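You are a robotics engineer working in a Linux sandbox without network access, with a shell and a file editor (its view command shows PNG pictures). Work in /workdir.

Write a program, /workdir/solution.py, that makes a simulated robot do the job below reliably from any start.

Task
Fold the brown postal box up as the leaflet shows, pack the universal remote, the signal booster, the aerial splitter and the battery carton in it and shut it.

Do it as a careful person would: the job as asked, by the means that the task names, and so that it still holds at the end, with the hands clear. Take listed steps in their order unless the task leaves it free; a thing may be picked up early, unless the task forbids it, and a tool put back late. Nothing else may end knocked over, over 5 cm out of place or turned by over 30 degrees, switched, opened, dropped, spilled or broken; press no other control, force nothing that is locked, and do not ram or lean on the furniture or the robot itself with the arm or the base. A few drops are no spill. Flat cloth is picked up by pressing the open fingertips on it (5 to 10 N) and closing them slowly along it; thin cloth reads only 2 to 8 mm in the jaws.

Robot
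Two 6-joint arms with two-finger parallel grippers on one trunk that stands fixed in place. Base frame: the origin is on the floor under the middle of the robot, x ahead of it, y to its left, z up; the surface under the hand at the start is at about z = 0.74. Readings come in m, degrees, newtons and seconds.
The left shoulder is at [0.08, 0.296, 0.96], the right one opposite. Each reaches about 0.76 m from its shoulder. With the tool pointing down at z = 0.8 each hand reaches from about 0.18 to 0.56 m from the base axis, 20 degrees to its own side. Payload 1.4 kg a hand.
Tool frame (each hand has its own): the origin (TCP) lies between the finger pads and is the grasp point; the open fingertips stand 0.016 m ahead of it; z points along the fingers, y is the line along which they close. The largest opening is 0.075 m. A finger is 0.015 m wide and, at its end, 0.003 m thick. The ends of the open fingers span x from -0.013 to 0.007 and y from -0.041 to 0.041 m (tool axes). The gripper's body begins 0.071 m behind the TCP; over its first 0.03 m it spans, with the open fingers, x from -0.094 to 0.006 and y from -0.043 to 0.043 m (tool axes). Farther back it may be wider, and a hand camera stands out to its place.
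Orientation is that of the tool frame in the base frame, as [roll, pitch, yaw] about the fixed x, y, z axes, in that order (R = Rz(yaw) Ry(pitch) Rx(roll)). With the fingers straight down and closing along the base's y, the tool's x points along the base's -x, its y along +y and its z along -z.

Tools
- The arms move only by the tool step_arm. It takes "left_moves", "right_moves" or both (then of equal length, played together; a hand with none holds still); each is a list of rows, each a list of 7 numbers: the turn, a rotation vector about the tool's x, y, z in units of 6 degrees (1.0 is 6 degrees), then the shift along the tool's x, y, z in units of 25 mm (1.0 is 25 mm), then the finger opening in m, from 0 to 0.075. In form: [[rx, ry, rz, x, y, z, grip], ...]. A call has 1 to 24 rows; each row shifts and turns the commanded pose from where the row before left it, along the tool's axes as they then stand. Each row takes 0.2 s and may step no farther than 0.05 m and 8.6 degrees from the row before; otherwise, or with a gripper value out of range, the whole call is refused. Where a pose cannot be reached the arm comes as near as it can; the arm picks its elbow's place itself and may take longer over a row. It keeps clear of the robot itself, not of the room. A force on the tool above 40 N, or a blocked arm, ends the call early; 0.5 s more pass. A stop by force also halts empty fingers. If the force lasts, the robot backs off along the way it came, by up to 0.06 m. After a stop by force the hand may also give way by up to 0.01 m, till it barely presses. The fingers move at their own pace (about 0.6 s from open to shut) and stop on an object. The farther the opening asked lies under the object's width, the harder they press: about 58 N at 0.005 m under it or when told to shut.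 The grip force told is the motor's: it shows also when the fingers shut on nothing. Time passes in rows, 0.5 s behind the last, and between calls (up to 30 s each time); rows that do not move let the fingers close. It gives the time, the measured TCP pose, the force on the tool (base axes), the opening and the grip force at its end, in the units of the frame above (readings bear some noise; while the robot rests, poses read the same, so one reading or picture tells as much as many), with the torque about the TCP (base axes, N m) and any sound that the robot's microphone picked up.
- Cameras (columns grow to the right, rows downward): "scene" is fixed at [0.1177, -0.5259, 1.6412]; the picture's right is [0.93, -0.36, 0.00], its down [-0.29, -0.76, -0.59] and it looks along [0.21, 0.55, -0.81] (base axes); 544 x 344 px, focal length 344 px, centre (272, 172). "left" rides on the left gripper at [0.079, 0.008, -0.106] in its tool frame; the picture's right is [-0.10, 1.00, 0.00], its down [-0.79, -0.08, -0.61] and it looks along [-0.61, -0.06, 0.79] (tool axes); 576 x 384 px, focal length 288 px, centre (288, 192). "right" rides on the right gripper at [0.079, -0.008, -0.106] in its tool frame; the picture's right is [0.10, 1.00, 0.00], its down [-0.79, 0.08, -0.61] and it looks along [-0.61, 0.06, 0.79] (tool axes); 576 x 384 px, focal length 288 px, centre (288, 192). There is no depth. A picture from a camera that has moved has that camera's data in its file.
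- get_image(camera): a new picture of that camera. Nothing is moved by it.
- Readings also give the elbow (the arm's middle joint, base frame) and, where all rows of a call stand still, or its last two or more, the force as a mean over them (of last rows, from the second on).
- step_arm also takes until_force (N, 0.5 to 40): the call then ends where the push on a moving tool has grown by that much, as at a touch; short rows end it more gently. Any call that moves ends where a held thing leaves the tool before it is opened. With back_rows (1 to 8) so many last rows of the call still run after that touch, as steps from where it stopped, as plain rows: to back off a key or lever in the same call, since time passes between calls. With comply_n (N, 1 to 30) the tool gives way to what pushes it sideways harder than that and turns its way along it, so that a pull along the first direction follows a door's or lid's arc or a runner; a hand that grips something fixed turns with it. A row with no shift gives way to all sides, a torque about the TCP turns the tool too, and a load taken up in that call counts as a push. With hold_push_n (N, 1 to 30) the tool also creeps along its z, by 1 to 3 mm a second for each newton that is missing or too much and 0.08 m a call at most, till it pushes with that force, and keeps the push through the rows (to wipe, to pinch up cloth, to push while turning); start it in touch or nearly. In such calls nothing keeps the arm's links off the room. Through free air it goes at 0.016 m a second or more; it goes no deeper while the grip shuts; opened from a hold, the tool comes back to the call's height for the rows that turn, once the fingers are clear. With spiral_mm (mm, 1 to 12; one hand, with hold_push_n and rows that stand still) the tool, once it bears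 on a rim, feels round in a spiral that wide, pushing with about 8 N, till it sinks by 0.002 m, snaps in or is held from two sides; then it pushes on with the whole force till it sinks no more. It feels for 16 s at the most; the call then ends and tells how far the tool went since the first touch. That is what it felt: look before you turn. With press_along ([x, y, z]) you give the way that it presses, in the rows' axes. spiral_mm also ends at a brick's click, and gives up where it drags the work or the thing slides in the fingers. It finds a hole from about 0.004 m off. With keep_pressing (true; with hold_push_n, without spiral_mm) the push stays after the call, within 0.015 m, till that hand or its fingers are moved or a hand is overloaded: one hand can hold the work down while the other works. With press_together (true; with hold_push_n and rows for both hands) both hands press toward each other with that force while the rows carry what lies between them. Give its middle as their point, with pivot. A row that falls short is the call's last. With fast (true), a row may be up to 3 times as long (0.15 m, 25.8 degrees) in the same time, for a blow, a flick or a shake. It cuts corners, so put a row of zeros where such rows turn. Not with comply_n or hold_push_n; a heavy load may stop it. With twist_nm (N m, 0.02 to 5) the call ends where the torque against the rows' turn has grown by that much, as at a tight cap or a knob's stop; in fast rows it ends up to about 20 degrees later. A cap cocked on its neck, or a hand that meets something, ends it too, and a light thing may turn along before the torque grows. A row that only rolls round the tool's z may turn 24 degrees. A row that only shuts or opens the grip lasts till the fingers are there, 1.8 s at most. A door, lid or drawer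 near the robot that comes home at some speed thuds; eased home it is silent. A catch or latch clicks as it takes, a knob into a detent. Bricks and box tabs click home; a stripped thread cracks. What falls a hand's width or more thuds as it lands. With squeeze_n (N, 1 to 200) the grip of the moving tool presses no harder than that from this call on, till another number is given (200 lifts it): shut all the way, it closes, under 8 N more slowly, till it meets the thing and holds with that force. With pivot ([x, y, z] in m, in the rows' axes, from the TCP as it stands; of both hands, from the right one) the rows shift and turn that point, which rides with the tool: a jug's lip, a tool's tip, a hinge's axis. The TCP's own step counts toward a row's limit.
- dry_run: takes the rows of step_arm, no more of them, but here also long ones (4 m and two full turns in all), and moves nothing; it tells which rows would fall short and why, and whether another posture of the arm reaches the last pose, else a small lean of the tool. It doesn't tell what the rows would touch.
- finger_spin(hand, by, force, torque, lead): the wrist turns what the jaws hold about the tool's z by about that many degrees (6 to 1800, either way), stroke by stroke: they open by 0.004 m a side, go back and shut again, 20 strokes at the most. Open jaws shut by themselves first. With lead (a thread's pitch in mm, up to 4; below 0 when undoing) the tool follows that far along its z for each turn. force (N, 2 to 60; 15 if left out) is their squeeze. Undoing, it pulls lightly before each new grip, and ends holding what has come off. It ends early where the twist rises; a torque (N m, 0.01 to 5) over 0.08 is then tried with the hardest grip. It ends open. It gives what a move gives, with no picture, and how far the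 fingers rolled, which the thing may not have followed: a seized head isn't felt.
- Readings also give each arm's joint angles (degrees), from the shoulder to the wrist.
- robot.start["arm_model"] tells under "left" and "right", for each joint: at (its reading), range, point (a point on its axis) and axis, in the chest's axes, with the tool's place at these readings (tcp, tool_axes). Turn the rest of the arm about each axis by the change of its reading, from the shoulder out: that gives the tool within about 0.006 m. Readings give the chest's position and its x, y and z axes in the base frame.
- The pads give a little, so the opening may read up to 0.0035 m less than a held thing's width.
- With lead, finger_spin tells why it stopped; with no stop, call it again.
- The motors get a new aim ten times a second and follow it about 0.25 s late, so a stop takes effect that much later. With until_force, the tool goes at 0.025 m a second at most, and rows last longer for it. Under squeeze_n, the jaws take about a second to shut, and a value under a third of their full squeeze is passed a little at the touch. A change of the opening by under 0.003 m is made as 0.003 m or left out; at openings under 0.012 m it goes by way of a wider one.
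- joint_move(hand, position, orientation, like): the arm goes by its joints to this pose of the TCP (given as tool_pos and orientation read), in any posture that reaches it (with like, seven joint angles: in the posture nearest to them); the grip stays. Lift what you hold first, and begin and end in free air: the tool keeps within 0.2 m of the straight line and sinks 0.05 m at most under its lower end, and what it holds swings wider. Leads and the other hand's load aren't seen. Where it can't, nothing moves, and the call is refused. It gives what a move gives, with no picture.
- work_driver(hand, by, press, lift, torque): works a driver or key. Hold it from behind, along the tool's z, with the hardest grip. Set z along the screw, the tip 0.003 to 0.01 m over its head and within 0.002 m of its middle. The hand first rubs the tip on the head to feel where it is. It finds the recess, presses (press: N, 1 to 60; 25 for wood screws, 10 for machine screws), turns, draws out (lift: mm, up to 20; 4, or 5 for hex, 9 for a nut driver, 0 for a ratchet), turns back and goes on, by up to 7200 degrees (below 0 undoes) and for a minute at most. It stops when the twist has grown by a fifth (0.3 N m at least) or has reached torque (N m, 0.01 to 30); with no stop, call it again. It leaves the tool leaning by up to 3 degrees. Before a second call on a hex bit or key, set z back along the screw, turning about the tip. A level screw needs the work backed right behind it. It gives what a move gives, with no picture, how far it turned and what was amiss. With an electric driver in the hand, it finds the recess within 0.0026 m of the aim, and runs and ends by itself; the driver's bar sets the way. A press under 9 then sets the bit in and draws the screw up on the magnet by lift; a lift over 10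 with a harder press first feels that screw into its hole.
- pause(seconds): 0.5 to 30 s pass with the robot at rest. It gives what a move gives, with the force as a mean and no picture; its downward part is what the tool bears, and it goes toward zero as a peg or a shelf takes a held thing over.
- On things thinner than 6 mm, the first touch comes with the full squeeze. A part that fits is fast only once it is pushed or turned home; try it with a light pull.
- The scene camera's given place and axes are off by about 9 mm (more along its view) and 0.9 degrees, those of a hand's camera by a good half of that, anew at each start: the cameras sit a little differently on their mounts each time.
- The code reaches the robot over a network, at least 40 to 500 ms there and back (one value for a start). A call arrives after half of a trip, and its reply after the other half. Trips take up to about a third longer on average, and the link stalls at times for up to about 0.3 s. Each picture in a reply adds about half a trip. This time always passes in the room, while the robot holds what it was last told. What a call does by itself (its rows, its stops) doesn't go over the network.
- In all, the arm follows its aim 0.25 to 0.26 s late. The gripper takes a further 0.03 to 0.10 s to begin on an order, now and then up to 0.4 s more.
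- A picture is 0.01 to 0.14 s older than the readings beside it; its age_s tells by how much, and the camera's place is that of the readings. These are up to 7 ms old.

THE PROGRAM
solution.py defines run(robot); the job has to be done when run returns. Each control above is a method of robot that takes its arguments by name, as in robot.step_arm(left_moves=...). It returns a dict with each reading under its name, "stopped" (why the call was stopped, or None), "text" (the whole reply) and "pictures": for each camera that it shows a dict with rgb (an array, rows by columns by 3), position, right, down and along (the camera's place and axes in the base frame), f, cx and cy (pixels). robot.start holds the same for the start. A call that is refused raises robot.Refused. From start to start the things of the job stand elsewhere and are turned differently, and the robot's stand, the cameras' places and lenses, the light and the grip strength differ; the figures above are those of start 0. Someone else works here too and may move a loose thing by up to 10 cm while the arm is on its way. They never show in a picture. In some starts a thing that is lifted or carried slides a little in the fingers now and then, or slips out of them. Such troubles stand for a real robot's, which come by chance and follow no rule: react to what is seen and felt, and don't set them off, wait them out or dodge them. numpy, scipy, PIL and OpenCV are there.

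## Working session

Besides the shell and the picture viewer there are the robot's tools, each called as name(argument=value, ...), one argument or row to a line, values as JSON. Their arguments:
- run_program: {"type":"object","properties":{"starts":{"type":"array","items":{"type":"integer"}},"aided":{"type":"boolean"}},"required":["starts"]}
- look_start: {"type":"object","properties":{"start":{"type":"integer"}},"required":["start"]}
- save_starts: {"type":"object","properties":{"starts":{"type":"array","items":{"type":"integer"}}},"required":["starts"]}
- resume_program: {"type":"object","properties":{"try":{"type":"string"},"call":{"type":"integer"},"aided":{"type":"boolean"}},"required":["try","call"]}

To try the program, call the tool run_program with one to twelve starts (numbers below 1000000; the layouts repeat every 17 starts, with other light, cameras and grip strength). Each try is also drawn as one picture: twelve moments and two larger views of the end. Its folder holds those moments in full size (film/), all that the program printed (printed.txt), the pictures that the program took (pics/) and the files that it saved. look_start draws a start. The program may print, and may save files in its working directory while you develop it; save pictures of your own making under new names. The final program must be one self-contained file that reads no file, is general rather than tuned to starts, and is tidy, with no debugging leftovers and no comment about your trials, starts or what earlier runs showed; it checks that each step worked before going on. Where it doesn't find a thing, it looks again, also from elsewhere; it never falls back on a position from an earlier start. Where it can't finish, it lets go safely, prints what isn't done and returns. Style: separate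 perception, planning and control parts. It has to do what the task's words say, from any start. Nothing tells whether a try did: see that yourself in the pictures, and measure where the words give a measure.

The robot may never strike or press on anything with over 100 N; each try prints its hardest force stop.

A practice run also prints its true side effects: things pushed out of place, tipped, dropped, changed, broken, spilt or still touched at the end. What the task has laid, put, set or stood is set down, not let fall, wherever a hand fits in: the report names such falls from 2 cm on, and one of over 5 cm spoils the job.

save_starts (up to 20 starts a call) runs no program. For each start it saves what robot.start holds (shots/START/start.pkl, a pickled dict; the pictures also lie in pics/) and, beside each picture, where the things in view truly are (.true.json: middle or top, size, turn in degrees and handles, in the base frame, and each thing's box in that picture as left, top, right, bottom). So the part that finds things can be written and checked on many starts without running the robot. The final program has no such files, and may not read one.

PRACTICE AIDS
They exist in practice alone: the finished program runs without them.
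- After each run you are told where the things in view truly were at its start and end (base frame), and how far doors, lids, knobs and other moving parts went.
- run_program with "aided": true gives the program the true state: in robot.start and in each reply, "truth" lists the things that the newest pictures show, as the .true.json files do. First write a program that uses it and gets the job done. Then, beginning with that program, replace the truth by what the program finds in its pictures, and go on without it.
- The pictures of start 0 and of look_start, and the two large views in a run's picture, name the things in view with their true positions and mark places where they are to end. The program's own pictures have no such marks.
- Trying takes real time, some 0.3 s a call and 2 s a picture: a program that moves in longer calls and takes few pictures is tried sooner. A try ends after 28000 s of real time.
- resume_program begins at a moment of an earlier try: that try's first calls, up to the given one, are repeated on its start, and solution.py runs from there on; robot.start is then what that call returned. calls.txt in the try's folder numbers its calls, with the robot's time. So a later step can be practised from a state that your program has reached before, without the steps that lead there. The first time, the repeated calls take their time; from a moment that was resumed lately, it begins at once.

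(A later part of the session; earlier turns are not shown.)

```bash
cd /workdir && cat src/folding.py
```

```text
from handling import *

# ======================================================================================================================
# Steps: folding the box
# ======================================================================================================================


class Hold:
    """A shut hand that presses the box down at a spot while the other one works."""

    def __init__(self, w, arm, spot, tilt=32, push=20):
        self.w, self.arm, self.spot, self.push = w, arm, spot, push
        self.R = tool(EX, EY if arm is w.front_hand else -EY, tilt)

    def at(self, height, push=0.0):
        return self.w.aim(self.spot + vec(z=height), self.R, grip=0, force=vec(z=-push))

    def press(self):
        self.w.move({self.arm: self.at(12)})
        self.w.move({self.arm: [self.at(3), self.at(3, self.push)]}, step=0.006)

    def ease(self):
        self.w.move({self.arm: [self.at(3), self.at(12)]}, step=0.01)

    def __enter__(self):
        self.w.travel({self.arm: self.at(75)})
        self.press()
        return self

    def __exit__(self, trouble, *_):
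        if trouble is None:
            self.ease()
            self.w.move({self.arm: [self.at(70), Aim(shifted(self.at(100).T, -0.04 * self.at(0).T[:3, 2] * [1, 1, 0]))]})


def slide_box(w, goal, push=10):
    """Slides the box over the table under one fingertip of each hand."""
    spots = {w.front_hand: (vec(22, -32, 3), tool(EX, EY, 25)), w.lid_hand: (vec(20, 190, 3), tool(EX, -EY, 20))}
    if w.packed:
        spots = {w.front_hand: (vec(20, 105, 3), tool(EX, EY, 22)), w.lid_hand: (vec(20, 245, 3), tool(EX, -EY, 22))}

    def aims(frame, height=0, force=0.0, ahead=None):
        result = {}
        for arm, (spot, R) in spots.items():
            place = apply(frame, (spot + vec(z=height)) * MM)
            drag = 0 if ahead is None else 0.6 * unit(apply(ahead, spot * MM) - place + 1e-9)
            result[arm] = w.aim(apply(inv(w.box), place) / MM, w.box[:3, :3].T @ goal[:3, :3] @ R, grip=0)
            result[arm].force = force * (drag - EZ)
        return result

    def through(*stages):
        return {arm: [stage[arm] for stage in stages] for arm in spots}

    w.rise(*spots)
    w.travel(aims(w.box, 75), rest=2)
    w.look(w.lid_hand)
    start, (distance, angle) = w.box, gap(w.box, goal)
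    shares = np.linspace(0, 1, int(max(distance / 0.012, angle / 3)) + 2)[1:]
    w.move(aims(start, 9))
    w.move(through(aims(start), aims(start, force=push)), step=0.006)
    w.move(through(*[aims(blend(start, goal, t), 0, push, blend(start, goal, t + 0.01)) for t in shares]), step=0.015, rest=2)
    w.move(through(aims(goal, force=push), aims(goal), aims(goal, 9)), step=0.01)
    w.move(aims(goal, 140), rest=2)
    w.box = goal
    try:
        w.look(w.lid_hand, slide=(0.01, 2.5))
    except Trouble:
        find_box_again(w)


def bring_box(w, goal):
    """Slides the box to a place. The fingertips slip on it, so they are led a little beyond."""
    middle, lost = vec(20, 80) * MM, vec()
    for slid in range(6):
        distance, angle = gap(w.box, goal)
        if max(distance / 0.016, angle / 5) < (1.8 if w.packed else 0.75 if slid else 1):
            return
        centre, way = apply(goal, middle), unit(apply(goal, middle) - apply(w.box, middle) + 1e-9)
        turn = rot(EZ, np.clip(0.45 * wrap(heading(goal[:, 1]) - heading(w.box[:, 1])), -10, 10))
        target = pose(centre - turn @ centre + way * np.clip(0.55 * lost @ way, 0, 0.012), turn) @ goal
        slide_box(w, target)
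        lost = apply(target, middle) - apply(w.box, middle)
    if gap(w.box, goal)[0] > 0.03 or gap(w.box, goal)[1] > 8:
        raise Trouble('the box does not slide to its place')


def lift_edge(w, arm, name, edge, inward, along, top=24):
    """Gives a flat panel a first bend: one finger pins the card down while the other pinches its edge and rolls it up."""
    def at(roll, opening, grip, force, z=3, inset=72):
        R = tool(along, -inward, roll)
        return w.aim(edge + inward * inset + vec(z=z), R, pad(R, -inward, (opening + 3) * MM), grip * MM, vec(z=-force))

    rows = [(-3.4, 73, 72), (-2.8, 71, 69), (-2.2, 70, 66), (-1.6, 70, 63), (-1, 70, 60), (0, 70, 57), (2, 70, 0), (5, 69, 0)]
    rows += [(roll, 69 - roll ** 2 / 150, 0) for roll in np.linspace(5, top, int(top / 4.5))[1:]]
    for dip in (0.8, 2.0, 3.0, 4.0):      # a finger that has ridden over the edge is set lower
        w.travel({arm: at(-3, 75, 75, 0, 75, 74)})
        for z in (16, 10):
            w.move({arm: at(-3, 75, 75, 0, z, 74)}, rest=2)
            w.look(arm)
        w.move({arm: [at(-3, 75, 75, 0, inset=74), at(-4 - dip, 75, 75, 20, inset=74)]}, step=0.004)
        push = 29 + np.clip(21 - arm.force[2], -9, 5)
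        w.move({arm: at(-4 - dip, 75, 75, push, inset=74)}, step=0.004)
        w.move({arm: [at(roll - dip * (1 - roll / top), opening, grip, push) for roll, opening, grip in rows]}, squeeze_n=15)
        slipped = arm.opening < 0.05
        w.move({arm: [at(top, 70, 75, push / 2, 3, 70), at(top, 75, 75, 0, 3, 70), at(top - 5, 75, 75, 0, 12, 68),
                      at(20, 75, 75, 0, 22, 70), at(28, 75, 75, 0, 20, 100)]}, rest=2, squeeze_n=200)
        w.expect({name: 0}, 5)
        w.look(arm, [{name: angle} for angle in (0, 12, 26)], slide=(0.008, 2.0) if slipped else (0.002, 0.7))
        if w.folds[name] > (9 if slipped else 6):
            return
    raise Trouble(f'the edge of the {name} does not come up')


class Panel:
    """A side, a wing or the flap: a panel that is raised by a finger's pad and bent well past its angle."""

    def __init__(self, w, name, arm, hinge, inward, depth, along):
        self.w, self.name, self.arm, self.hinge, self.inward, self.depth, self.along = w, name, arm, hinge, inward, depth, along
        self.R = tool(along, inward, 8) if name == 'flap' else tool(along, 8 * inward - 15 * along, 17)
        self.point = pad(self.R, inward)

    def start(self):
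        """The first bend, unless the panel has it already."""
        edge = self.hinge - self.inward * self.depth - self.along * (0 if self.name == 'flap' else 7)
        if self.w.folds[self.name] <= 6:
            lift_edge(self.w, self.arm, self.name, edge, self.inward, self.along)
        else:
            self.w.travel({self.arm: self.beside(self.w.folds[self.name], -60, 9)})

    def beside(self, angle, overlap, back=0.0, push=0.0):
        """The pad on the panel's edge, its end reaching `overlap` below it."""
        c, s = cos_sin(angle)
        place = self.hinge - self.inward * (self.depth * c + 1.5 * s + back) + vec(z=1.5 + max(self.depth * s - overlap, 0.5))
        return self.w.aim(place, self.R, self.point, OPEN, self.inward * push)

    def on(self, angle, push=0.0, back=0.0):
        """The finger on the panel's outer face."""
        spot = (self.hinge - self.inward * (self.depth - 11))[:2]
        place, normal = against(self.name, {**self.w.folds, self.name: angle}, spot, self.R, self.point)
        return self.w.aim(place - back * normal, self.R, self.point, OPEN, normal * push)

    def ready(self):
        if self.w.folds[self.name] < 45:
            self.w.move({self.arm: self.beside(self.w.folds[self.name], -15, 9)})

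    def bend(self, angle, push, rest):
        """Raises the panel, bends it to that angle for `rest` rows and lets it spring back."""
        w, arm, start = self.w, self.arm, self.w.folds[self.name]
        if start < 70:
            w.move({arm: [self.beside(start, -15, 9), self.beside(start, 0, 9)]}, rest=2)
            w.look(arm)
            start = w.folds[self.name]
            overlap = min(14, self.depth * cos_sin(start)[1] - 1)
            w.move({arm: self.beside(start, overlap + 2, 7)}, rest=2)
            way = [self.beside(start, overlap + 2, 2), self.beside(start, overlap, 0, 4)]
            way += [self.beside(a, np.interp(a, [start, start + 40], [overlap, 14]), 0, 4) for a in np.arange(start + 7, 80, 9)]
        else:
            w.move({arm: self.beside(start - 10, -20, 10)})
            way = [self.beside(start - 10, 14, 10)]
        pushes = (4, 6, push) if start < 70 else (0, 2, push)      # a crease that has been bent before is softer
        way += [self.on(a, np.interp(a, [90, 135, max(angle, 136)], pushes)) for a in np.linspace(90, angle, 8)]
        w.move({arm: way}, step=0.012, rest=rest)
        w.move({arm: [self.on(angle - 10, 0, 3), self.beside(max(angle - 50, 78), -12, 2)]}, step=0.01)
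        w.move({arm: self.beside(90, -45)})

    def measure(self, expected):
        """The panel's angle, from where its top edge stands out against the table."""
        w = self.w
        w.travel({self.arm: w.aim(self.hinge + self.inward * 45 + self.along * 10 + vec(z=100), tool(self.along), grip=OPEN)}, rest=2)
        w.expect({self.name: expected}, 8)
        w.look(self.arm, [{self.name: angle} for angle in (expected, 60, 30, 8)], slide=(0.002, 0.7))
        return w.folds[self.name]


def raise_side(w, s):
    side = Panel(w, named('side', s), w.front_hand, vec(s * 101.5, -25), vec(-s), 49.3, -EY)
    w.travel({w.lid_hand: w.aim(vec(20, 150, 110), tool(EX, -EY, 32), grip=0)})
    side.start()
    side.ready()
    with Hold(w, w.lid_hand, vec(10, 55)):
        for angle, push, rest in ((156, 20, 14), (160, 25, 20), (163, 28, 24)):
            side.bend(angle, push, rest)
            w.expect({named('front ear', s): -33, named('back ear', s): -33}, 8)
            if side.measure(87) > 82:
                return
    raise Trouble(f'the {side.name} does not stay up')


def ear_name(s, end):
    return named('front ear' if end < 0 else 'back ear', s)


def fold_ear(w, s, end, top=160):
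    """Sweeps an ear round into the box with the outer finger's pad; the inner finger passes wide of its end."""
    name, side = ear_name(s, end), named('side', s)
    arm, spot = (w.front_hand, vec(20, 60)) if end < 0 else (w.lid_hand, vec(22, -32))

    def at(angle, up=0.0, push=0.0):
        lean = np.interp(angle, [50, 150], [5, -14]) + np.interp(angle, [30, 70, 110, 150], [0, 1, 1, 0]) * (90 - w.folds[side])
        R = rot(EY, s * lean) @ tool(end * EY, -end * EY, 38)
        opening = np.interp(angle, [-30, 10], [0.065, 0.042])
        point = pad(R, vec(-s), opening)
        touch = (s * 116, end * np.interp(angle, [10, 60, 110, 150], [122, 117, 117, 121]))
        place, normal = against(name, {**w.folds, name: angle}, touch, R, point)
        return w.aim(place + vec(z=up), R, point, opening, normal * push)

    def measure():
        w.travel({arm: at(95, 70)}, rest=2)
        shot = w.look(arm, [{name: angle} for angle in (88, 45, 10, -33)])
        w.expect({name: find_fold(shot, inv(w.box) @ shot.camera, w.folds, name, np.arange(-44, 125, 3))}, 3)

    def sweep():
        first = max(w.folds[name] - 25, -55)
        angles = np.r_[np.arange(first + 15, 100, 14), np.linspace(100, top, 6)]
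        w.travel({arm: at(first, 60)}, rest=2)
        w.look(arm)
        w.move({arm: [at(first)] + [at(a, push=np.interp(a, [-40, 0, 160], [0, 1.5, 3])) for a in angles]}, step=0.015, rest=3)
        w.move({arm: [at(top - back, up) for back, up in ((15, 5), (35, 12), (55, 25), (65, 70))]}, step=0.02)
        w.expect({side: w.folds[side] - 4, name: 10}, 5)

    w.rise(arm)
    w.travel({arm: w.aim(vec(0, end * 170, 120), tool(end * EY, -end * EY, 20))})
    with Hold(w, w.other(arm), spot):
        if w.folds[name] > 0:
            measure()
        for _ in range(3):
            if w.folds[name] <= 72:
                sweep()
                measure()
        w.rise(arm)
    if w.folds[name] <= 72:
        raise Trouble(f'the {name} does not stay in')


def square_side(w, arm, s):
    """Nudges a side, which the ears have drawn outward, upright again."""
    R = tool(EY, -EY, 30)

    def at(x, z, push=0.0):
        return w.aim(vec(s * x, 25, z), R, pad(R, vec(-s), 0.04), 0.04, vec(-s * push))

    w.move({arm: [at(122, 85), at(122, 33)]})
    w.move({arm: [at(108, 33), at(101, 33, 3)]}, step=0.008, rest=3)
    w.move({arm: [at(118, 33), at(118, 85)]})
    w.expect({named('side', s): 88}, 4)


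def square_sides(w):
    arm = w.lid_hand
    view = w.aim(vec(0, 90, 170), tool(EY), grip=OPEN)
    w.travel({arm: view})
    with Hold(w, w.front_hand, vec(22, -30)):
        todo = (1, -1)
        for _ in range(3):
            for s in todo:
                square_side(w, arm, s)
            w.travel({arm: view}, rest=2)
            w.look(arm)
            todo = [s for s in (1, -1) if w.folds[named('side', s)] < 84]
            if not todo:
                return
    raise Trouble('the sides lean outward')


FRONT_STATES = [dict(front=front, rim=rim, inner=inner) for front, rim, inner in (
    (0, 0, 0), (0, 5, 9), (25, 8, 12), (45, 15, 20), (50, 40, 15), (52, 51, 64), (70, 60, 80), (89, 90, 89))]


def at_front(w, y, z, tilt, opening, force=(0, 0, 0), grip=None, x=12):
    """The front hand with the end of its inner finger at y, z."""
    R = tool(EX, EY, tilt)
    return w.aim(vec(x, y, z), R, pad(R, -EY, opening * MM), opening * MM if grip is None else grip, force)


def scoop_front(w, arm, opening):
    """Gets a fingertip under the front wall's free end and raises the wall, opening the jaws. Returns the way back."""
    def rising(angle, back=0.0, up=0.0, push=0.0):
        T = panel_poses({**w.folds, 'front': angle})['inner']
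        _, y, z = apply(T, vec(0, -162 + 4 * (opening > 0), -6) * MM) / MM
        tilt, wide = np.interp(angle, [30, 90], [35, 44 if opening else 22]), np.interp(angle, [45, 88], [0, opening])
        return at_front(w, y - back, max(z, 2) + up, tilt, wide, T[:3, 2] * push)

    start = max(w.folds['front'] - 10, 0)
    w.move({arm: [rising(start, 42, 50), rising(start, 38, 6)]}, rest=2)
    w.look(arm)
    w.move({arm: [rising(start, 33), rising(start, 13)] + [rising(a, push=2.5) for a in np.linspace(start + 10, 88, 9)]},
           step=0.015, rest=1)
    return [rising(70), rising(50), rising(32, 10), rising(32, 15, 60)]


def crease_rim(w, arm):
    """Takes the inner wall and the rim between the pads and turns them together, so that the rim's own crease gives."""
    def at(rim, back=0.0, grip=0.0):
        poses = panel_poses({**w.folds, 'front': 47, 'rim': rim})
        return w.aim(apply(poses['rim'], vec(12, -132.5 - back, 1.5) * MM) / MM, tool(EX, EY, 43 - rim), grip=grip,
                     force=-poses['front'][:3, 2] * np.interp(rim, [10, 40], [0, 3]))

    w.move({arm: at(10, 72, 0.05)}, rest=2)
    w.expect({'front': 41, 'rim': w.folds['rim'] + 2, 'inner': w.folds['inner'] + 3}, 4)
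    w.look(arm)
    w.move({arm: [at(10, 10, 0.05), at(10, 0, 0.03), at(10, 0, 0.016)]}, step=0.015, rest=1)
    w.move({arm: at(10)}, rest=3)
    w.move({arm: [at(rim) for rim in np.linspace(16, 64, 9)]}, rest=3)
    w.move({arm: [at(45), at(30), at(30, 0, 0.04)]}, rest=2)
    w.move({arm: at(30, 75, 0.04)})
    w.expect({'front': 40, 'rim': 28, 'inner': 9}, 5)


def roll_front(w, arm):
    """Raises the front wall and, with the outer finger against it, rolls its upper part over the ears."""
    def rolling(angle, outer):
        (c, s), off = cos_sin(angle), np.interp(angle, [0, 90], [5, 1.5])
        y, z = -79 + 29 * s - off * c, 53 + 29 * c + off * s
        span = y - outer, z - 37
        return at_front(w, y, z, heading(span), np.hypot(*span), vec(0, c, -s) * 5 + vec(y=2))

    if w.folds['rim'] < 20:
        w.move({arm: scoop_front(w, arm, 0)})
        crease_rim(w, arm)
    scoop_front(w, arm, 56)
    rows = ((30, -108), (45, -96), (60, -88), (75, -86), (86, -86))
    w.move({arm: [rolling(*row) for row in rows if row[0] > w.folds['rim'] + w.folds['inner'] - 5]}, step=0.006, rest=1)


def right_front(w, arm):
    """Pushes a front wall that is rolled over, but has sprung outward, upright between the open fingers."""
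    def at(angle, up=0.0, push=0.0):
        (c, s), (across, rise) = cos_sin(angle), 75 * np.array(cos_sin(36))
        return at_front(w, -81.7 - 34 * c - 3 * s + across, 34 * s + rise + up, 36, 75, vec(y=push))

    start = max(w.folds['front'] - 22, 15)
    w.move({arm: [at(start, 50), at(start)]}, rest=2)
    w.move({arm: [at(a, 0, 4) for a in np.linspace(start + 15, 90, 6)] + [at_front(w, -46, 66, 32, 47, (0, 2, -2))]}, step=0.01, rest=1)


def tuck_front(w, arm):
    """Folds the inner wall down between the fingers."""
    at = partial(at_front, w)
    w.move({arm: [at(-46, 50, 22, 44, (0, 0, -5)), at(-46, 40, 16, 40, (0, 0, -5))]}, step=0.004, rest=1)
    if arm.force[2] > 18:
        raise Trouble('the inner wall does not fold down')
    w.move({arm: [at(-46, 25, 8, 38, (0, 0, -4)), at(-47, 10, 0, 36, (0, 0, -2))]}, step=0.005, rest=2)
    w.move({arm: [at(-55, 10, 0, 28), at(-61, 10, 0, 22)]}, step=0.003, rest=2)


def lock_front(w, arm, hold):
    """Clamps the double wall, strokes the tabs down into their slots and presses them home from above."""
    def around(z, opening, push=0.0, grip=None):
        return at_front(w, wall + opening / 2, z, 0, opening, (0, 0, -push), grip, x)

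    def on_top(z, push=0.0):
        return w.aim(vec(12, wall + 4, z), tool(unit(EX + EY)), grip=0, force=vec(z=-push))

    x, wall = 12, -78.3
    w.move({arm: around(11, 9.8, grip=0)}, step=0.003, rest=5)
    if not 0.005 < arm.opening < 0.012:
        raise Trouble('the double wall is not between the fingers')
    wall = apply(inv(w.box), apply(arm.pose(), TIP))[1] / MM
    let_go(w, arm, 0.017)
    w.move({arm: around(18, 17)}, rest=1)
    w.move({arm: around(18, 9.8, grip=0)}, rest=7, squeeze_n=14)
    w.move({arm: around(9, 9.8, 20, grip=0)}, step=0.003, rest=3)
    w.move({arm: around(11, 9.8, grip=0)}, rest=1)
    let_go(w, arm, 0.022 if w.clicks >= 2 else 0.017)
    if w.clicks < 2:        # stiff creases: the jaws only guide the wall while the other hand bears on its top
        x, top = -45, Hold(w, hold.arm, vec(70, wall - 6, 51), tilt=73, push=19)
        between = w.aim(vec(50, 0, 75), tool(EX, -EY, 50))
        w.move({arm: around(16, 17)}, step=0.01, rest=2)
        hold.ease()
        w.move({hold.arm: [between, top.at(30)]}, rest=2)
        top.press()
        for opening, push in ((10.5, 23), (10.5, 27), (14, 27), (9, 27), (9, 31)):
            if w.clicks < 2:
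                w.move({arm: around(14, opening), hold.arm: top.at(2, push)}, step=0.005, rest=6)
        top.ease()
        w.move({hold.arm: [top.at(30), between]})
        hold.press()
        let_go(w, arm, 0.022)
    if w.clicks < 2:
        raise Trouble('the tabs of the front wall do not click home')
    w.move({arm: around(72, 22)}, step=0.015, rest=2)
    w.move({arm: on_top(68)}, rest=2)
    w.move({arm: [on_top(54), on_top(52, 12), on_top(52, 25)]}, step=0.004, rest=3)
    w.move({arm: [on_top(54), on_top(72)]}, rest=1)
    w.rise(arm)


def front_is_locked(w):
    return w.clicks >= 2 and w.folds['front'] > 80 and w.folds['rim'] + w.folds['inner'] > 165


def fold_front(w):
    arm = w.front_hand
    if front_is_locked(w):
        return
    w.clicks = 0
    w.travel({w.lid_hand: w.aim(vec(20, 150, 110), tool(EX, -EY, 32), grip=0)})
    if w.folds['front'] + w.folds['rim'] + w.folds['inner'] <= 6:
        lift_edge(w, arm, 'inner', vec(18, -185.3), EY, EX, top=33)
    w.travel({arm: at_front(w, -190, 45 + 90 * cos_sin(w.folds['front'])[1], 30, 0)})
    with Hold(w, w.lid_hand, vec(20, 15)) as hold:
        (roll_front if w.folds['rim'] + w.folds['inner'] < 80 else right_front)(w, arm)
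        tuck_front(w, arm)
        lock_front(w, arm, hold)
    w.expect(dict.fromkeys(('side+', 'side-', 'front ear+', 'front ear-'), 89), 2)
    w.expect(FRONT_STATES[-1], 3)
    stand_by(w, w.lid_hand)
    look_over(w, arm, -20, FRONT_STATES[-4:])
    if not front_is_locked(w):
        raise Trouble('the tabs of the front wall are not home')


def fold_lid_panel(w, panel, attempts, expected, least):
    if w.doubts[panel.name] and panel.measure(expected) > least:      # an earlier attempt has left it up
        return
    w.travel({w.front_hand: w.aim(vec(15, 60, 130), tool(EX, EY, 32), grip=0)})
    panel.start()
    panel.ready()
    with Hold(w, w.front_hand, vec(15, 150)):
        for attempt in attempts:
            panel.bend(*attempt)
            if panel.measure(expected) > least:
                return
    raise Trouble(f'the {panel.name} does not stay up')


def fold_wing(w, s):
    wing = Panel(w, named('wing', s), w.lid_hand, vec(s * 96.8, 238), vec(-s), 41.6, EY)
    fold_lid_panel(w, wing, ((165, 11, 10), (168, 14, 18), (172, 18, 24)), 95, 91)


def fold_flap(w):
    """The flap is left short of square: it then presses on the front wall from inside and keeps the lid shut."""
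    flap = Panel(w, 'flap', w.lid_hand, vec(15, 283.5), -EY, 41.5, EX)
    fold_lid_panel(w, flap, ((128, 6, 6), (134, 6, 8), (142, 7, 10)), 68, 60)


# ======================================================================================================================
# Steps: shutting the lid
# ======================================================================================================================

LID_STATES = [dict(back=back, lid=lid, flap=flap) for back, lid, flap in (
    (88, 92, 88), (86, 84, 80), (80, 65, 68), (65, 50, 68), (50, 40, 68), (32, 18, 66), (13, 7, 66), (0, 0, 66))]


def swing_lid(w, arm):
    """Swings the lid up by a wing and back, which leaves it far enough off the table for a finger to get under it."""
    def at(angle, grip, up=0):
        back = np.interp(angle, [0, 20, 50, 90], [0, 13, 32, 54])
        wing = panel_poses({**w.folds, 'back': back, 'lid': angle - back})['wing+']
        return w.aim(apply(wing, vec(116, 228, 1.5) * MM) / MM + vec(z=up), tool(EY, -EY, 34 - angle), grip=grip)

    w.travel({arm: at(0, 0.04, 50)}, rest=2)
    w.look(arm)
    w.move({arm: [at(0, 0.04), at(0, 0)]}, rest=4)
    w.move({arm: [at(a, 0) for a in np.linspace(6, 52, 8)]}, step=0.025, rest=3)
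    w.move({arm: [at(a, 0) for a in np.linspace(52, 20, 5)] + [at(20, 0.04)]}, step=0.025, rest=3)
    w.move({arm: at(20, 0.04, 90)}, rest=1)
    w.expect({'back': 13, 'lid': 7}, 4)
    w.expect({'wing+': w.folds['wing+'] - 3}, 4)


def sweep_lid(w, arm):
    """Gets under the lid and sweeps it over: the back wall comes upright and the lid hangs over the box."""
    R = tool(EX, -EY, 45)

    def under(back, lid, spot):
        place, normal = against('lid', {**w.folds, 'back': back, 'lid': lid}, (0, spot), R, TIP)
        return w.aim(place, R, grip=0, force=normal)

    rows = [(13, 7, 262), (22, 13, 262), (32, 18, 262), (43, 24, 260), (56, 28, 255), (68, 28, 235), (78, 30, 215),
            (85, 37, 212), (88, 47, 212), (88, 58, 212)]
    way = [under(*row) for row in rows if row[0] + row[1] > min(w.folds['back'] + w.folds['lid'] - 35, 90)]
    w.travel({arm: w.aim(vec(0, 318, 140), R, grip=0)}, rest=1)
    if len(way) == len(rows):
        way = [w.aim(vec(0, 312, 40), R), w.aim(vec(0, 305, 7), R), w.aim(vec(0, 275, 6), R)] + way
    w.move({arm: way}, step=0.01, rest=1)
    w.expect({'back': 89}, 2)
    w.expect({'lid': 55}, 5)


def astride(w, lid, flap, lever=28, push=(0, 0), up=0.0):
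    """One finger's end on the lid and the other's on the flap, for these fold angles."""
    poses = panel_poses({**w.folds, 'back': 88.5, 'lid': lid, 'flap': flap})
    upper, lower = (apply(poses[name], vec(0, y) * MM) / MM + vec(z=up) for name, y in (('lid', 263.5), ('flap', 283.5 + lever)))
    span = upper - lower
    return w.aim(upper - span / 2, tool(EX, EY, heading(span[1:])), grip=np.linalg.norm(span) * MM, force=(0, push[0], -push[1]))


def shut_lid(w):
    front, back = w.front_hand, w.lid_hand
    stand_by(w, back)
    rim = Hold(w, front, vec(0, -79.5, 49), tilt=42, push=14)
    w.travel({front: rim.at(50)}, rest=2)
    w.look(front)
    rim.press()
    if w.folds['back'] + w.folds['lid'] < 16:
        swing_lid(w, back)
    sweep_lid(w, back)

    upright = tool(EX, EY, 25)
    w.move({front: [rim.at(3), w.aim(rim.spot + vec(0, -15, 12), rim.R), w.aim(vec(0, -125, 100), upright),
                    w.aim(vec(0, -110, 165), upright, grip=0.05)]}, step=0.025, rest=2)
    w.look(front)
    w.move({front: [astride(w, 55, 60, 38, up=25)] + [astride(w, lid, 60, 33, (0, 1)) for lid in (56, 61, 66)]}, step=0.01, rest=2)
    w.expect({'lid': 66}, 4)

    def behind(y, z, push=0.0):
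        return w.aim(vec(0, y, z), tool(EX, -EY, 22), force=vec(z=-push))

    w.move({back: [Aim(shifted(back.pose(), w.box[:3, :3] @ vec(0, 0.08, 0.02))), behind(135, 70), behind(116, 22)]}, rest=2)
    w.look(back)
    w.move({back: [behind(95, 7), behind(80, 5), behind(80, 0), behind(80, 0, 20)]}, step=0.008, rest=1)

    w.move({front: [astride(w, 66, flap, 28, (push, 1)) for flap, push in ((68, 0), (78, 1), (88, 2.5), (98, 4), (108, 5), (120, 6))]},
           step=0.006, rest=3)
    w.move({front: [astride(w, *row) for row in ((70, 120, 28, (6, 1.5)), (74, 118, 27, (6, 1.5)), (78, 116, 25, (6, 2)),
                                                 (80.5, 112, 21, (6, 3)), (83, 106, 16, (6, 4)))]}, step=0.008, rest=2)
    w.move({front: [astride(w, *row) for row in ((83.5, 75, 18, (2, 4)), (84, 45, 26, (0, 4)), (85, 20, 36, (0, 4)))]},
           step=0.008, rest=2)
    w.move({front: [astride(w, lid, 20, 38, (0, 4)) for lid in (88, 92)]}, step=0.006, rest=4)
    w.move({front: [astride(w, 92, 20, 38, up=up) for up in (5, 30, 90)]}, step=0.015)
    w.move({back: [behind(80, 0), behind(100, 12), behind(150, 110)]}, step=0.02)
    check_lid(w)


def check_lid(w):
    stand_by(w, *w.arms.values())
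    w.expect(LID_STATES[0], 6)
    look_over(w, w.lid_hand, 40, LID_STATES)
    if w.folds['back'] < 80 or w.folds['back'] + w.folds['lid'] < 175:
        raise Trouble('the lid does not stay shut')
```

```bash
cd /workdir && cat src/handling.py src/job.py src/planning.py
```

```text
from surveying import *

# ======================================================================================================================
# Steps: moving and packing the things
# ======================================================================================================================

CARRY = 0.068
TRIES = 8


def nearest_arm(w, place):
    return w.arms['left' if place[1, 3] > 0 else 'right']


def sight(w, arm, name):
    """A sighting of a thing from where the hand is, turned the way round in which it was last known, or None."""
    seen = find_thing(w.shoot(arm), name, arm.hidden, TABLE + CARD * MM * on_card(w, w.places[name]))
    if seen is not None and seen.place[:, 0] @ w.places[name][:, 0] < 0:
        seen.place = seen.place @ pose(vec(), rot(EZ, 180))
    return seen


def locate(w, name):
    """Looks at a thing from close by, searching for it if it is not where it was."""
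    for height, turn in ((0.13, 0), (0.17, 25), (0.13, -25), (0.2, 0)):
        if name not in w.places:
            search(w, [name])
        arm = nearest_arm(w, w.places[name])
        stand_by(w, w.other(arm))
        w.rise(arm)
        reach(w, arm, Aim(viewpoint(arm, w.places[name], height, turn), OPEN), rest=3)
        seen = sight(w, arm, name)
        if seen is None:
            del w.places[name]
            continue
        w.places[name] = seen.place
        if seen.overlap > (0.8 if seen.quality > 10 else 0.6) and seen.share > 0.6:
            return
    if name not in w.places:
        raise Trouble(f'cannot see the {name} from close by')


def let_go(w, arm, opening):
    """Opens the jaws under the gentle squeeze, and only then lifts that limit."""
    w.carrying, held = None, arm.opening
    for wider in (0.005, 0.009, 0.014):
        w.play({arm: [(arm.commanded, max(opening, held + wider))] * 4})
        if arm.opening > min(held + 0.002, OPEN - 0.002):
            break
    w.play({arm: [(arm.commanded, arm.grip)]}, squeeze_n=200)


def pick_up(w, name, grasp):
    """Returns whether the thing was where it had been seen and is now held."""
    arm, thing, place = grasp.arm, THINGS[name], w.places[name]
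    stand_by(w, w.other(arm))
    reach(w, arm, Aim(grasp.at(place, 0.09), OPEN))
    w.move({arm: Aim(grasp.at(place, 0.045))}, rest=3)
    seen = sight(w, arm, name)
    if seen is None:
        return False
    if gap(seen.place, place)[0] > 0.015 or gap(seen.place, place)[1] > 12:
        w.places[name] = seen.place
        return False
    if seen.share > 0.7 and seen.overlap > 0.85:
        place = seen.place
    w.move({arm: [Aim(grasp.at(place, 0.03), grasp.opening), Aim(grasp.at(place))]}, step=0.01, rest=2)
    w.move({arm: Aim(grasp.at(place), 0)}, rest=3, squeeze_n=thing.squeeze)
    if not -0.006 < arm.opening - thing.size[1] < 0.004:
        let_go(w, arm, grasp.opening)
        return False
    w.carrying, w.grasp, w.places[name] = name, grasp, place
    w.move({arm: Aim(grasp.at(place, 0.015))}, step=0.01)
    grasp.askew = 0
    return True


def holds(w):
    return w.grasp.arm.opening > THINGS[w.carrying].size[1] - 0.007


def carry(w, arm, goal, height):
    """Carries the held thing at a height to above a tool pose, straight in and out where that is far off."""
    start = arm.pose()
    way = [start, drawn_in(arm, start), drawn_in(arm, goal), goal] if gap(start, goal)[0] > 0.15 else [start, goal]
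    w.move({arm: [Aim(shifted(T, vec(z=goal[2, 3] + height - T[2, 3]))) for T in way]}, step=0.035, rest=2)
    if not holds(w):
        raise Trouble(f'the {w.carrying} slipped out of the fingers')


def set_down(w, goal):
    """Carries the held thing to a place on the table and leaves it there."""
    name, grasp, arm = w.carrying, w.grasp, w.grasp.arm
    carry(w, arm, grasp.at(goal), 0.035 if w.folds == FLAT else CARRY)
    w.move({arm: Aim(grasp.at(goal, -0.001))}, step=0.01, rest=2)
    let_go(w, arm, THINGS[name].size[1] + 0.016)
    w.places[name] = goal
    w.move({arm: Aim(grasp.at(goal, CARRY))})


def fetch(w, name):
    """Draws a thing that no grasp fits to a better place with a shut finger."""
    arm = nearest_arm(w, w.places[name])
    plan = plan_fetch(w, arm, name)
    if plan is None:
        raise Trouble(f'the {name} is out of reach')
    T, shift, push = plan
    way, length = unit(shift), np.linalg.norm(shift) + 0.025
    reach(w, arm, Aim(shifted(T, vec(z=0.06)), 0))
    w.move({arm: [Aim(T), Aim(T, force=-push * EZ)]}, step=0.008, rest=2)
    w.move({arm: [Aim(shifted(T, d * way), force=push * (0.4 * way - EZ)) for d in np.linspace(0.01, length, 12)]}, rest=1)
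    w.move({arm: [Aim(shifted(T, vec(z=z) + (length - back) * way)) for back, z in ((0, 0), (0.005, 0.02), (0.005, 0.1))]})
    w.places[name] = shifted(w.places[name], shift)


def set_aside(w, name, zone):
    """Moves a thing to a free place outside the zone, from which it can be packed."""
    for _ in range(TRIES):
        locate(w, name)
        grasp = plan_grasp(w, name)
        if grasp is None:
            fetch(w, name)
            continue
        goal = parking_place(w, name, grasp, zone)
        if goal is None:
            raise Trouble(f'there is no room to put the {name} aside')
        if pick_up(w, name, grasp):
            set_down(w, goal)
            return
    raise Trouble(f'cannot take hold of the {name}')


def put_in_box(w, name, grasp):
    arm, thing = grasp.arm, THINGS[name]

    def at(aside, height):
        return grasp.at(slot(w, name, grasp.turn, aside), height)

    carry(w, arm, at(thing.nudge, 0), CARRY)
    w.look(arm)
    way = ((thing.nudge, CARRY), (thing.nudge, 0.004), (-thing.nudge / 2, 0.002), (0, -0.001))
    w.move({arm: [Aim(at(*row)) for row in way]}, step=0.01, rest=2)
    let_go(w, arm, thing.size[1] + 0.005)
    w.places[name] = slot(w, name, grasp.turn)
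    w.move({arm: [Aim(at(0, 0.03)), Aim(at(0, 0.06))]}, step=0.012)
    w.move({arm: Aim(at(0, 0.1), OPEN)}, rest=2)
    seen = sight(w, arm, name)
    if seen is None or not in_box(w, name, seen.place):
        raise Trouble(f'the {name} is not seen to lie in the box')
    w.places[name] = seen.place
    w.packed.append(name)


def pack(w, name):
    for _ in range(TRIES):
        locate(w, name)
        grasp = plan_grasp(w, name, packing_tilts(w, name))
        leaves_room = len(w.packed) == len(THINGS) - 1 or gap(w.places[name], slot(w, name, 0))[0] < 0.012
        if in_box(w, name, w.places[name]) and (grasp is None or leaves_room):
            w.packed.append(name)
            return
        if grasp is None and plan_grasp(w, name) is None:
            fetch(w, name)
        elif grasp is None:
            set_aside(w, name, work_zone(w.box))
        elif pick_up(w, name, grasp):
            put_in_box(w, name, grasp)
            return
    raise Trouble(f'cannot take hold of the {name}')
from folding import *

# ======================================================================================================================
# The job
# ======================================================================================================================

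ATTEMPTS = 5


def settle(w, *places):
    """Clears the way through these places and slides the box to the first of them."""
    zone = swept_zone([w.box, *places])
    for name in in_the_way(w, zone):
        set_aside(w, name, zone)
        stand_by(w, *w.arms.values())
    bring_box(w, places[0])


def far_side(w):
    settle(w, w.far_place, w.near_place)
    raise_side(w, -1)


def at_near_place(step, *arguments):
    def run_there(w):
        settle(w, w.near_place)
        step(w, *arguments)
    return run_there


def side_states(s):
    return [{named('side', s): side, named('front ear', s): ear, named('back ear', s): ear}
            for side, ear in ((0, 0), (12, 0), (30, 0), (55, 0), (84, -33))]


def ear_states(s, end):
    return [{named('side', s): 84, ear_name(s, end): angle} for angle in (-33, 0, 25, 55, 88)]


def panel_states(name):
    return [{name: angle} for angle in (0, 12, 35, 62, 92)]


# What is done, how, and the states in which a mishap may leave the folds.
STEPS = [('looking the table over', survey, None),
         ('raising the far side', far_side, side_states(-1)),
         ('raising the near side', at_near_place(raise_side, 1), side_states(1)),
         *(('folding an ear in', at_near_place(fold_ear, s, end), ear_states(s, end)) for end in (-1, 1) for s in (-1, 1)),
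         ('squaring the sides', at_near_place(square_sides), [{'side+': 82, 'side-': 82}]),
         ('folding and locking the front wall', at_near_place(fold_front), FRONT_STATES),
         ("folding the lid's near wing", at_near_place(fold_wing, 1), panel_states('wing+')),
         ("folding the lid's far wing", at_near_place(fold_wing, -1), panel_states('wing-')),
         ("folding the lid's flap", at_near_place(fold_flap), panel_states('flap')),
         *((f'packing the {name}', partial(pack, name=name), [{}]) for name in THINGS),
         ('shutting the lid', at_near_place(shut_lid), LID_STATES)]


def free_hands(w):
    """Puts back what a hand still holds and takes both hands clear of the work."""
    if w.carrying and holds(w):
        set_down(w, w.places[w.carrying])
    w.carrying = None
    w.withdraw()
    w.rise(*w.arms.values(), height=0.16)
    stand_by(w, *w.arms.values())


def carry_out(w, text, step, states):
    """Does a step, after a mishap once more from a fresh look. Returns whether it is done."""
    for attempt in range(ATTEMPTS):
        try:
            if attempt and states:
                find_box_again(w, states)
            step(w)
            return True
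        except (Trouble, w.robot.Refused) as trouble:
            print(f'{text}: {trouble}')
        for _ in range(3):
            try:
                free_hands(w)
                break
            except (Trouble, w.robot.Refused) as trouble:
                print(f'freeing the hands: {trouble}')
    return False


def run(robot):
    w = Workplace(robot)
    for k, step in enumerate(STEPS):
        if not carry_out(w, *step):
            print('Not done:', '; '.join(text for text, _, _ in STEPS[k:]))
            return
    print('The box is folded, packed and shut.')
from control import *

# ======================================================================================================================
# Planning
# ======================================================================================================================

# ---- How the fingers meet the card -----------------------------------------------------------------------------------

def tool(x, toward=None, tilt=0.0):
    """Fingers down with the tool's x along x, then tilted so that they point that much toward a level direction."""
    R = np.c_[x, np.cross(-EZ, x), -EZ]
    return R if toward is None else rot(np.cross(-EZ, unit(toward)), tilt) @ R


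def gaze(x, y, z, facing=0.0, tilt=0.0, lean=0.0):
    """A tool pose whose camera looks toward a heading."""
    ahead = rot(EZ, facing)[:, 0]
    return pose([x, y, z], rot(ahead, lean) @ tool(-ahead, ahead, tilt))


def pad(R, facing, opening=OPEN):
    """The end of the finger whose pad faces that way, in the tool frame."""
    return vec(0, -np.sign(R[:, 1] @ facing) * opening / 2, TIP[2])


def finger_surface():
    """Points on the pad and the back of the finger on the +y side, with the jaws shut."""
    points = []
    for up in np.arange(0, 62, 2.0):
        thickness = np.interp(up, [0, 16, 36, 61], [3, 5, 11, 25])
        for x in np.linspace(-6 - up, 6.5, 7 + int(up / 2)):
            points += [(x, 0, 16 - up), (x, np.interp(x, [-6 - up, -6], [3, thickness]), 16 - up)]
    return np.array(points) * MM


FINGER = finger_surface()


def against(name, folds, spot, R, point):
    """Where a finger's end is when the finger touches a panel's outer face near a spot, and the face's inward normal."""
    T = panel_poses(folds)[name]
    finger = np.vstack([FINGER * [1, side, 1] - TIP for side in ([np.sign(point[1])] if point[1] else [1, -1])])
    surface = finger @ (T[:3, :3].T @ R).T + vec(*spot) * MM
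    depth = surface[within(PANELS[name][3], surface[:, :2]), 2].max()
    return apply(T, vec(*spot) * MM - depth * EZ) / MM, T[:3, 2]


# ---- Room on the table -----------------------------------------------------------------------------------------------

class Solid:
    """A box-shaped region, given by its frame and its lowest and highest corner in that frame."""

    def __init__(self, frame, low, high):
        self.frame, self.low, self.high = frame, np.array(low, float), np.array(high, float)

    def points(self, spacing=0.012):
        axes = [np.linspace(a, b, 2 + int((b - a) / spacing)) for a, b in zip(self.low, self.high)]
        grid = np.stack(np.meshgrid(*axes), -1).reshape(-1, 3)
        return apply(self.frame, grid[((grid == self.low) | (grid == self.high)).any(1)])

    def distance(self, points):
        local = apply(inv(self.frame), points)
        return np.linalg.norm(np.maximum(0, np.maximum(self.low - local, local - self.high)), axis=-1).min()


def clearance(solids, points):
    return min((solid.distance(points) for solid in solids), default=1.0)


def thing_solid(name, place):
    size = THINGS[name].size
    return Solid(place, size * [-0.5, -0.5, 0], size * [0.5, 0.5, 1])


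def card_solids(box, folds):
    return [Solid(box @ T, [*PANELS[name][3].min(0), 0], [*PANELS[name][3].max(0), CARD * MM])
            for name, T in panel_poses(folds).items()]


def leaflet_solids(foot):
    """The leaflet, which leans back from its foot, and the room behind it."""
    if foot is None:
        return []
    along = vec(*(foot[1] - foot[0]))
    frame = pose([*foot[0], TABLE], rot(EZ, heading(along) - 90) @ rot(EY, 30))
    return [Solid(frame, (0, -0.015, 0), (0.25, np.linalg.norm(along) + 0.015, 0.34))]


def work_zone(box):
    """Where the card lies and the hands come low while the box is folded."""
    return [Solid(box, vec(-x, low) * MM, vec(x, high, 30) * MM)
            for x, low, high in ((155, -140, 280), (100, -190, 326), (30, -235, 345))]


def swept_zone(frames):
    """Where the card passes as it slides through these frames, and the work zone at the last one."""
    way = [blend(a, b, t) for a, b in zip(frames, frames[1:]) for t in np.linspace(0, 1, 7)[1:]]
    return [solid for frame in way for solid in card_solids(frame, FLAT)] + work_zone(frames[-1])


HAND_BODY = np.vstack([Solid(np.eye(4), vec(*low) * MM, vec(*high) * MM).points(0.02) for low, high in (
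    ((-94, -60, -101), (6, 60, -71)), ((-80, -35, -200), (-9, 35, -101)), ((0, -25, -145), (98, 25, -100)))])
TRUNK = [Solid(np.eye(4), (-0.1, -0.47, 0.78), (0.168, 0.47, 0.862)), Solid(np.eye(4), (-0.1, -0.37, 0.86), (0.13, 0.37, 1.05))]


def hand_points(T, opening):
    finger = FINGER[::9] + vec(y=opening / 2)
    return apply(T, np.vstack([HAND_BODY, finger, finger * [1, -1, 1]]))


def obstacles(w, but=None):
    things = [thing_solid(name, place) for name, place in w.places.items() if name != but]
    return things + card_solids(w.box, w.folds) + leaflet_solids(w.leaflet) + TRUNK


def in_the_way(w, zone):
    """The things that the zone comes near to, and nearer than the card is now."""
    points = {name: thing_solid(name, place).points() for name, place in w.places.items() if name not in w.packed}
    return [name for name in points
            if clearance(zone, points[name]) < np.clip(clearance(card_solids(w.box, w.folds), points[name]), 0.004, 0.016)]


def work_places(w):
    """Two places for the box: one where the far side is within reach, and one for all the rest."""
    s = -np.sign(w.box[1, 1])

    def cost(frame, overhang, best):
        corners = np.vstack([solid.points(0.04) for solid in work_zone(frame)])
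        return (200 * max(0, w.edge + overhang - frame[0, 3]) + 20 * np.linalg.norm(frame[:2, 3] * [1, s] - best)
                + 400 * max(0, 0.015 - clearance(leaflet_solids(w.leaflet), corners)) + len(in_the_way(w, work_zone(frame))))

    far = [box_frame(x, s * y, -90 * s) for y in (0.05, 0.07, 0.09, 0.11) for x in np.arange(0.32, 0.332 + y / 2, 0.01)]
    near = [box_frame(x, s * y, -90 * s) for y in (0, 0.015, 0.03, 0.045) for x in np.arange(0.385, 0.42, 0.01)]
    return min(far, key=lambda frame: cost(frame, 0.05, (0.34, 0.06))), min(near, key=lambda frame: cost(frame, 0.1, (0.395, 0.025)))


# ---- Grasps ----------------------------------------------------------------------------------------------------------

TILTS = (15, 10, 20, 5, 25, 0, 30, 35, -10, -20, -28)


class Grasp:
    """A way to take a thing: the arm, which way round, how far askew and tilted, and how wide the jaws stand."""

    def __init__(self, arm, turn, askew, tilt, opening):
        self.arm, self.turn, self.askew, self.tilt, self.opening = arm, turn, askew, tilt, opening

    def at(self, place, back=0.0):
        x = place[:3, :3] @ rot(EZ, self.turn + self.askew)[:, 0]
        R = tool(x, -x, self.tilt)
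        return pose(place[:3, 3] + vec(z=0.004 + back) - R @ TIP, R)


def slot(w, name, turn, aside=0.0):
    """The thing's place in the box, turned so that the tool's x points toward the robot there."""
    x, y = THINGS[name].slot
    return pose(apply(w.box, vec(x + aside, y, CARD) * MM), rot(EZ, heading(w.box[:, 0]) - turn))


def on_card(w, place):
    return clearance(card_solids(w.box, w.folds), place[:3, 3]) < 0.004


def in_box(w, name, place):
    """Whether the thing lies between the walls."""
    corners = apply(inv(w.box) @ place, THINGS[name].seen)[:, :2] / MM
    return bool(((corners > (-100, -75)) & (corners < (100, 83))).all())


def packing_tilts(w, name):
    """The tilts at which the hand fits between the walls and stays clear of the robot."""
    place = slot(w, name, 0, THINGS[name].nudge)
    return [tilt for tilt in TILTS
            if 5 <= tilt <= 25 and clearance(TRUNK, hand_points(Grasp(None, 0, 0, tilt, 0).at(place), 0)) > 0.006]


def plan_grasp(w, name, tilts=TILTS):
    """The least awkward grasp that is within reach and clear of all else, or None."""
    solids, best = obstacles(w, name), (np.inf, None)
    place, width = w.places[name], THINGS[name].size[1]
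    room = 0.001 if on_card(w, place) else 0.006
    for arm, turn, askew, tilt, opening in product(w.arms.values(), (0, 180), (0, -10, 10, -20, 20), tilts, (OPEN, width + 0.014)):
        cost = abs(askew) + abs(tilt - 15) / 3 + 10 * (opening < OPEN) + 30 * abs(place[1, 3] - shoulder(arm.name)[1])
        if cost >= best[0] or askew and opening < OPEN:
            continue
        grasp = Grasp(arm, turn, askew, tilt, opening)
        margin = min(joint_margin(arm.name, grasp.at(place, back)) for back in (0, 0.07))
        if margin > 6 and all(clearance(solids, hand_points(grasp.at(place, up), opening)) > room for up in (0, 0.02)):
            best = min(best, (cost + max(0, 20 - margin), grasp), key=lambda option: option[0])
    return best[1]


def parking_place(w, name, grasp, zone):
    """The nearest free place on the table from which the same hand can pack the thing, or None."""
    s, here = SIDE[grasp.arm.name], w.places[name][:2, 3]
    others = [thing_solid(other, place) for other, place in w.places.items() if other != name]
    spots = sorted(product(np.arange(0.31, 0.55, 0.02), s * np.arange(0.24, 0.63, 0.02)), key=lambda p: np.linalg.norm(p - here))
    for x, y in spots:
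        place = lying(x, y, 180 - grasp.turn)
        points = thing_solid(name, place).points(0.02)
        poses = [Grasp(None, grasp.turn, 0, tilt, 0).at(place) for tilt in (15, grasp.tilt)]
        cells = np.round((points[:, :2] - MAP_ORIGIN) / CELL).astype(int)
        if (w.table[cells[:, 0], cells[:, 1]].all() and clearance(zone, points) > 0.032
                and clearance(others + leaflet_solids(w.leaflet), points) > 0.045
                and all(joint_margin(grasp.arm.name, T) > 12 and clearance(TRUNK, hand_points(T, 0)) > 0.006 for T in poses)):
            return place
    return None


def drawn_in(arm, T, radius=0.40):
    """The pose, moved toward the shoulder if it is farther out than where the hand can sweep clear of the leaflet."""
    out = (T[:3, 3] - shoulder(arm.name)) * [1, 1, 0]
    return shifted(T, -unit(out) * max(0, np.linalg.norm(out) - radius))


def viewpoint(arm, place, height, turn):
    """A pose from which the hand's camera has a good view of a place; close to the trunk it looks sideways."""
    out = (place[:3, 3] - shoulder(arm.name)) * [1, 1, 0]
    distance = np.linalg.norm(out)
    facing = np.copysign(max(abs(heading(out)), np.interp(place[0, 3], [0.23, 0.29], [70, 0])), out[1])
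    x, y, _ = place[:3, 3] - rot(EZ, facing)[:, 0] * max(0.03, distance - 0.48)
    T = gaze(max(x, 0.28), y, TABLE + height, facing, np.interp(distance, [0.2, 0.5, 0.75], [0, 12, 38]))
    return T @ pose(vec(), rot(EZ, turn))


def helpful_shifts(w, arm, name):
    """The ways in which a thing can slide to where it is easier to reach and has more room, the best first."""
    place, home = w.places[name], shoulder(arm.name) * [1, 1, 0]
    raised = [solid for solid in obstacles(w, name) if solid.points(1)[:, 2].max() > place[2, 3] + 0.002]
    points, spot = thing_solid(name, place).points(), place[:3, 3] * [1, 1, 0]

    def cost(shift):
        x, y, _ = spot + shift
        excess = (np.linalg.norm(spot + shift - home) - 0.48, 0.3 - x, abs(y) - 0.55, 0.04 - clearance(raised, points + shift))
        return np.maximum(excess, 0) @ [1, 1, 1, 3] + 0.1 * np.linalg.norm(shift)

    least = np.clip(clearance(raised, points) - 0.001, 0, 0.008)
    shifts = [rot(EZ, angle) @ unit(home - spot) * length for angle in range(0, 360, 30) for length in (0.035, 0.07, 0.11)]
    return sorted((shift for shift in shifts if cost(shift) < cost(vec())
                   and all(clearance(raised, points + share * shift) > least for share in (0.3, 0.5, 0.75, 1))), key=cost)


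def plan_fetch(w, arm, name):
    """A shut finger's pose behind a thing or on it, the shift that it gives the thing and its downward push; or None."""
    place, size, solids = w.places[name], THINGS[name].size, obstacles(w, name)
    out = unit((place[:3, 3] - shoulder(arm.name)) * [1, 1, 0])
    across = SIDE[arm.name] * np.cross(EZ, out)
    for shift in helpful_shifts(w, arm, name)[:8]:
        way = unit(shift)
        rear = (size[:2] / 2 / np.maximum(np.abs(way @ place[:3, :2]), 1e-6)).min()
        for beyond in np.arange(0.022, -rear - 0.012, -0.005):
            height, push = np.interp(beyond, [0.004, 0.022], [size[2], 0.006]), np.interp(beyond, [0.004, 0.022], [7, 2])
            for tilt, x in product((20, 25, 10, 30, 0, 35, 40, 45, 50, 55, -15, -25), (across, -across, -out)):
                R = tool(x, out, tilt)
                T = pose(place[:3, 3] - way * (rear + beyond) + vec(z=height) - R @ TIP, R)
                end = shifted(T, shift + 0.025 * way)
                if (all(joint_margin(arm.name, P) > 2 for P in (T, shifted(T, vec(z=0.055)), end))
                        and all(clearance(solids, hand_points(P, 0)) > 0.0055 for P in (T, blend(T, end, 0.5), end))):
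                    return T, shift, push
    return None
```

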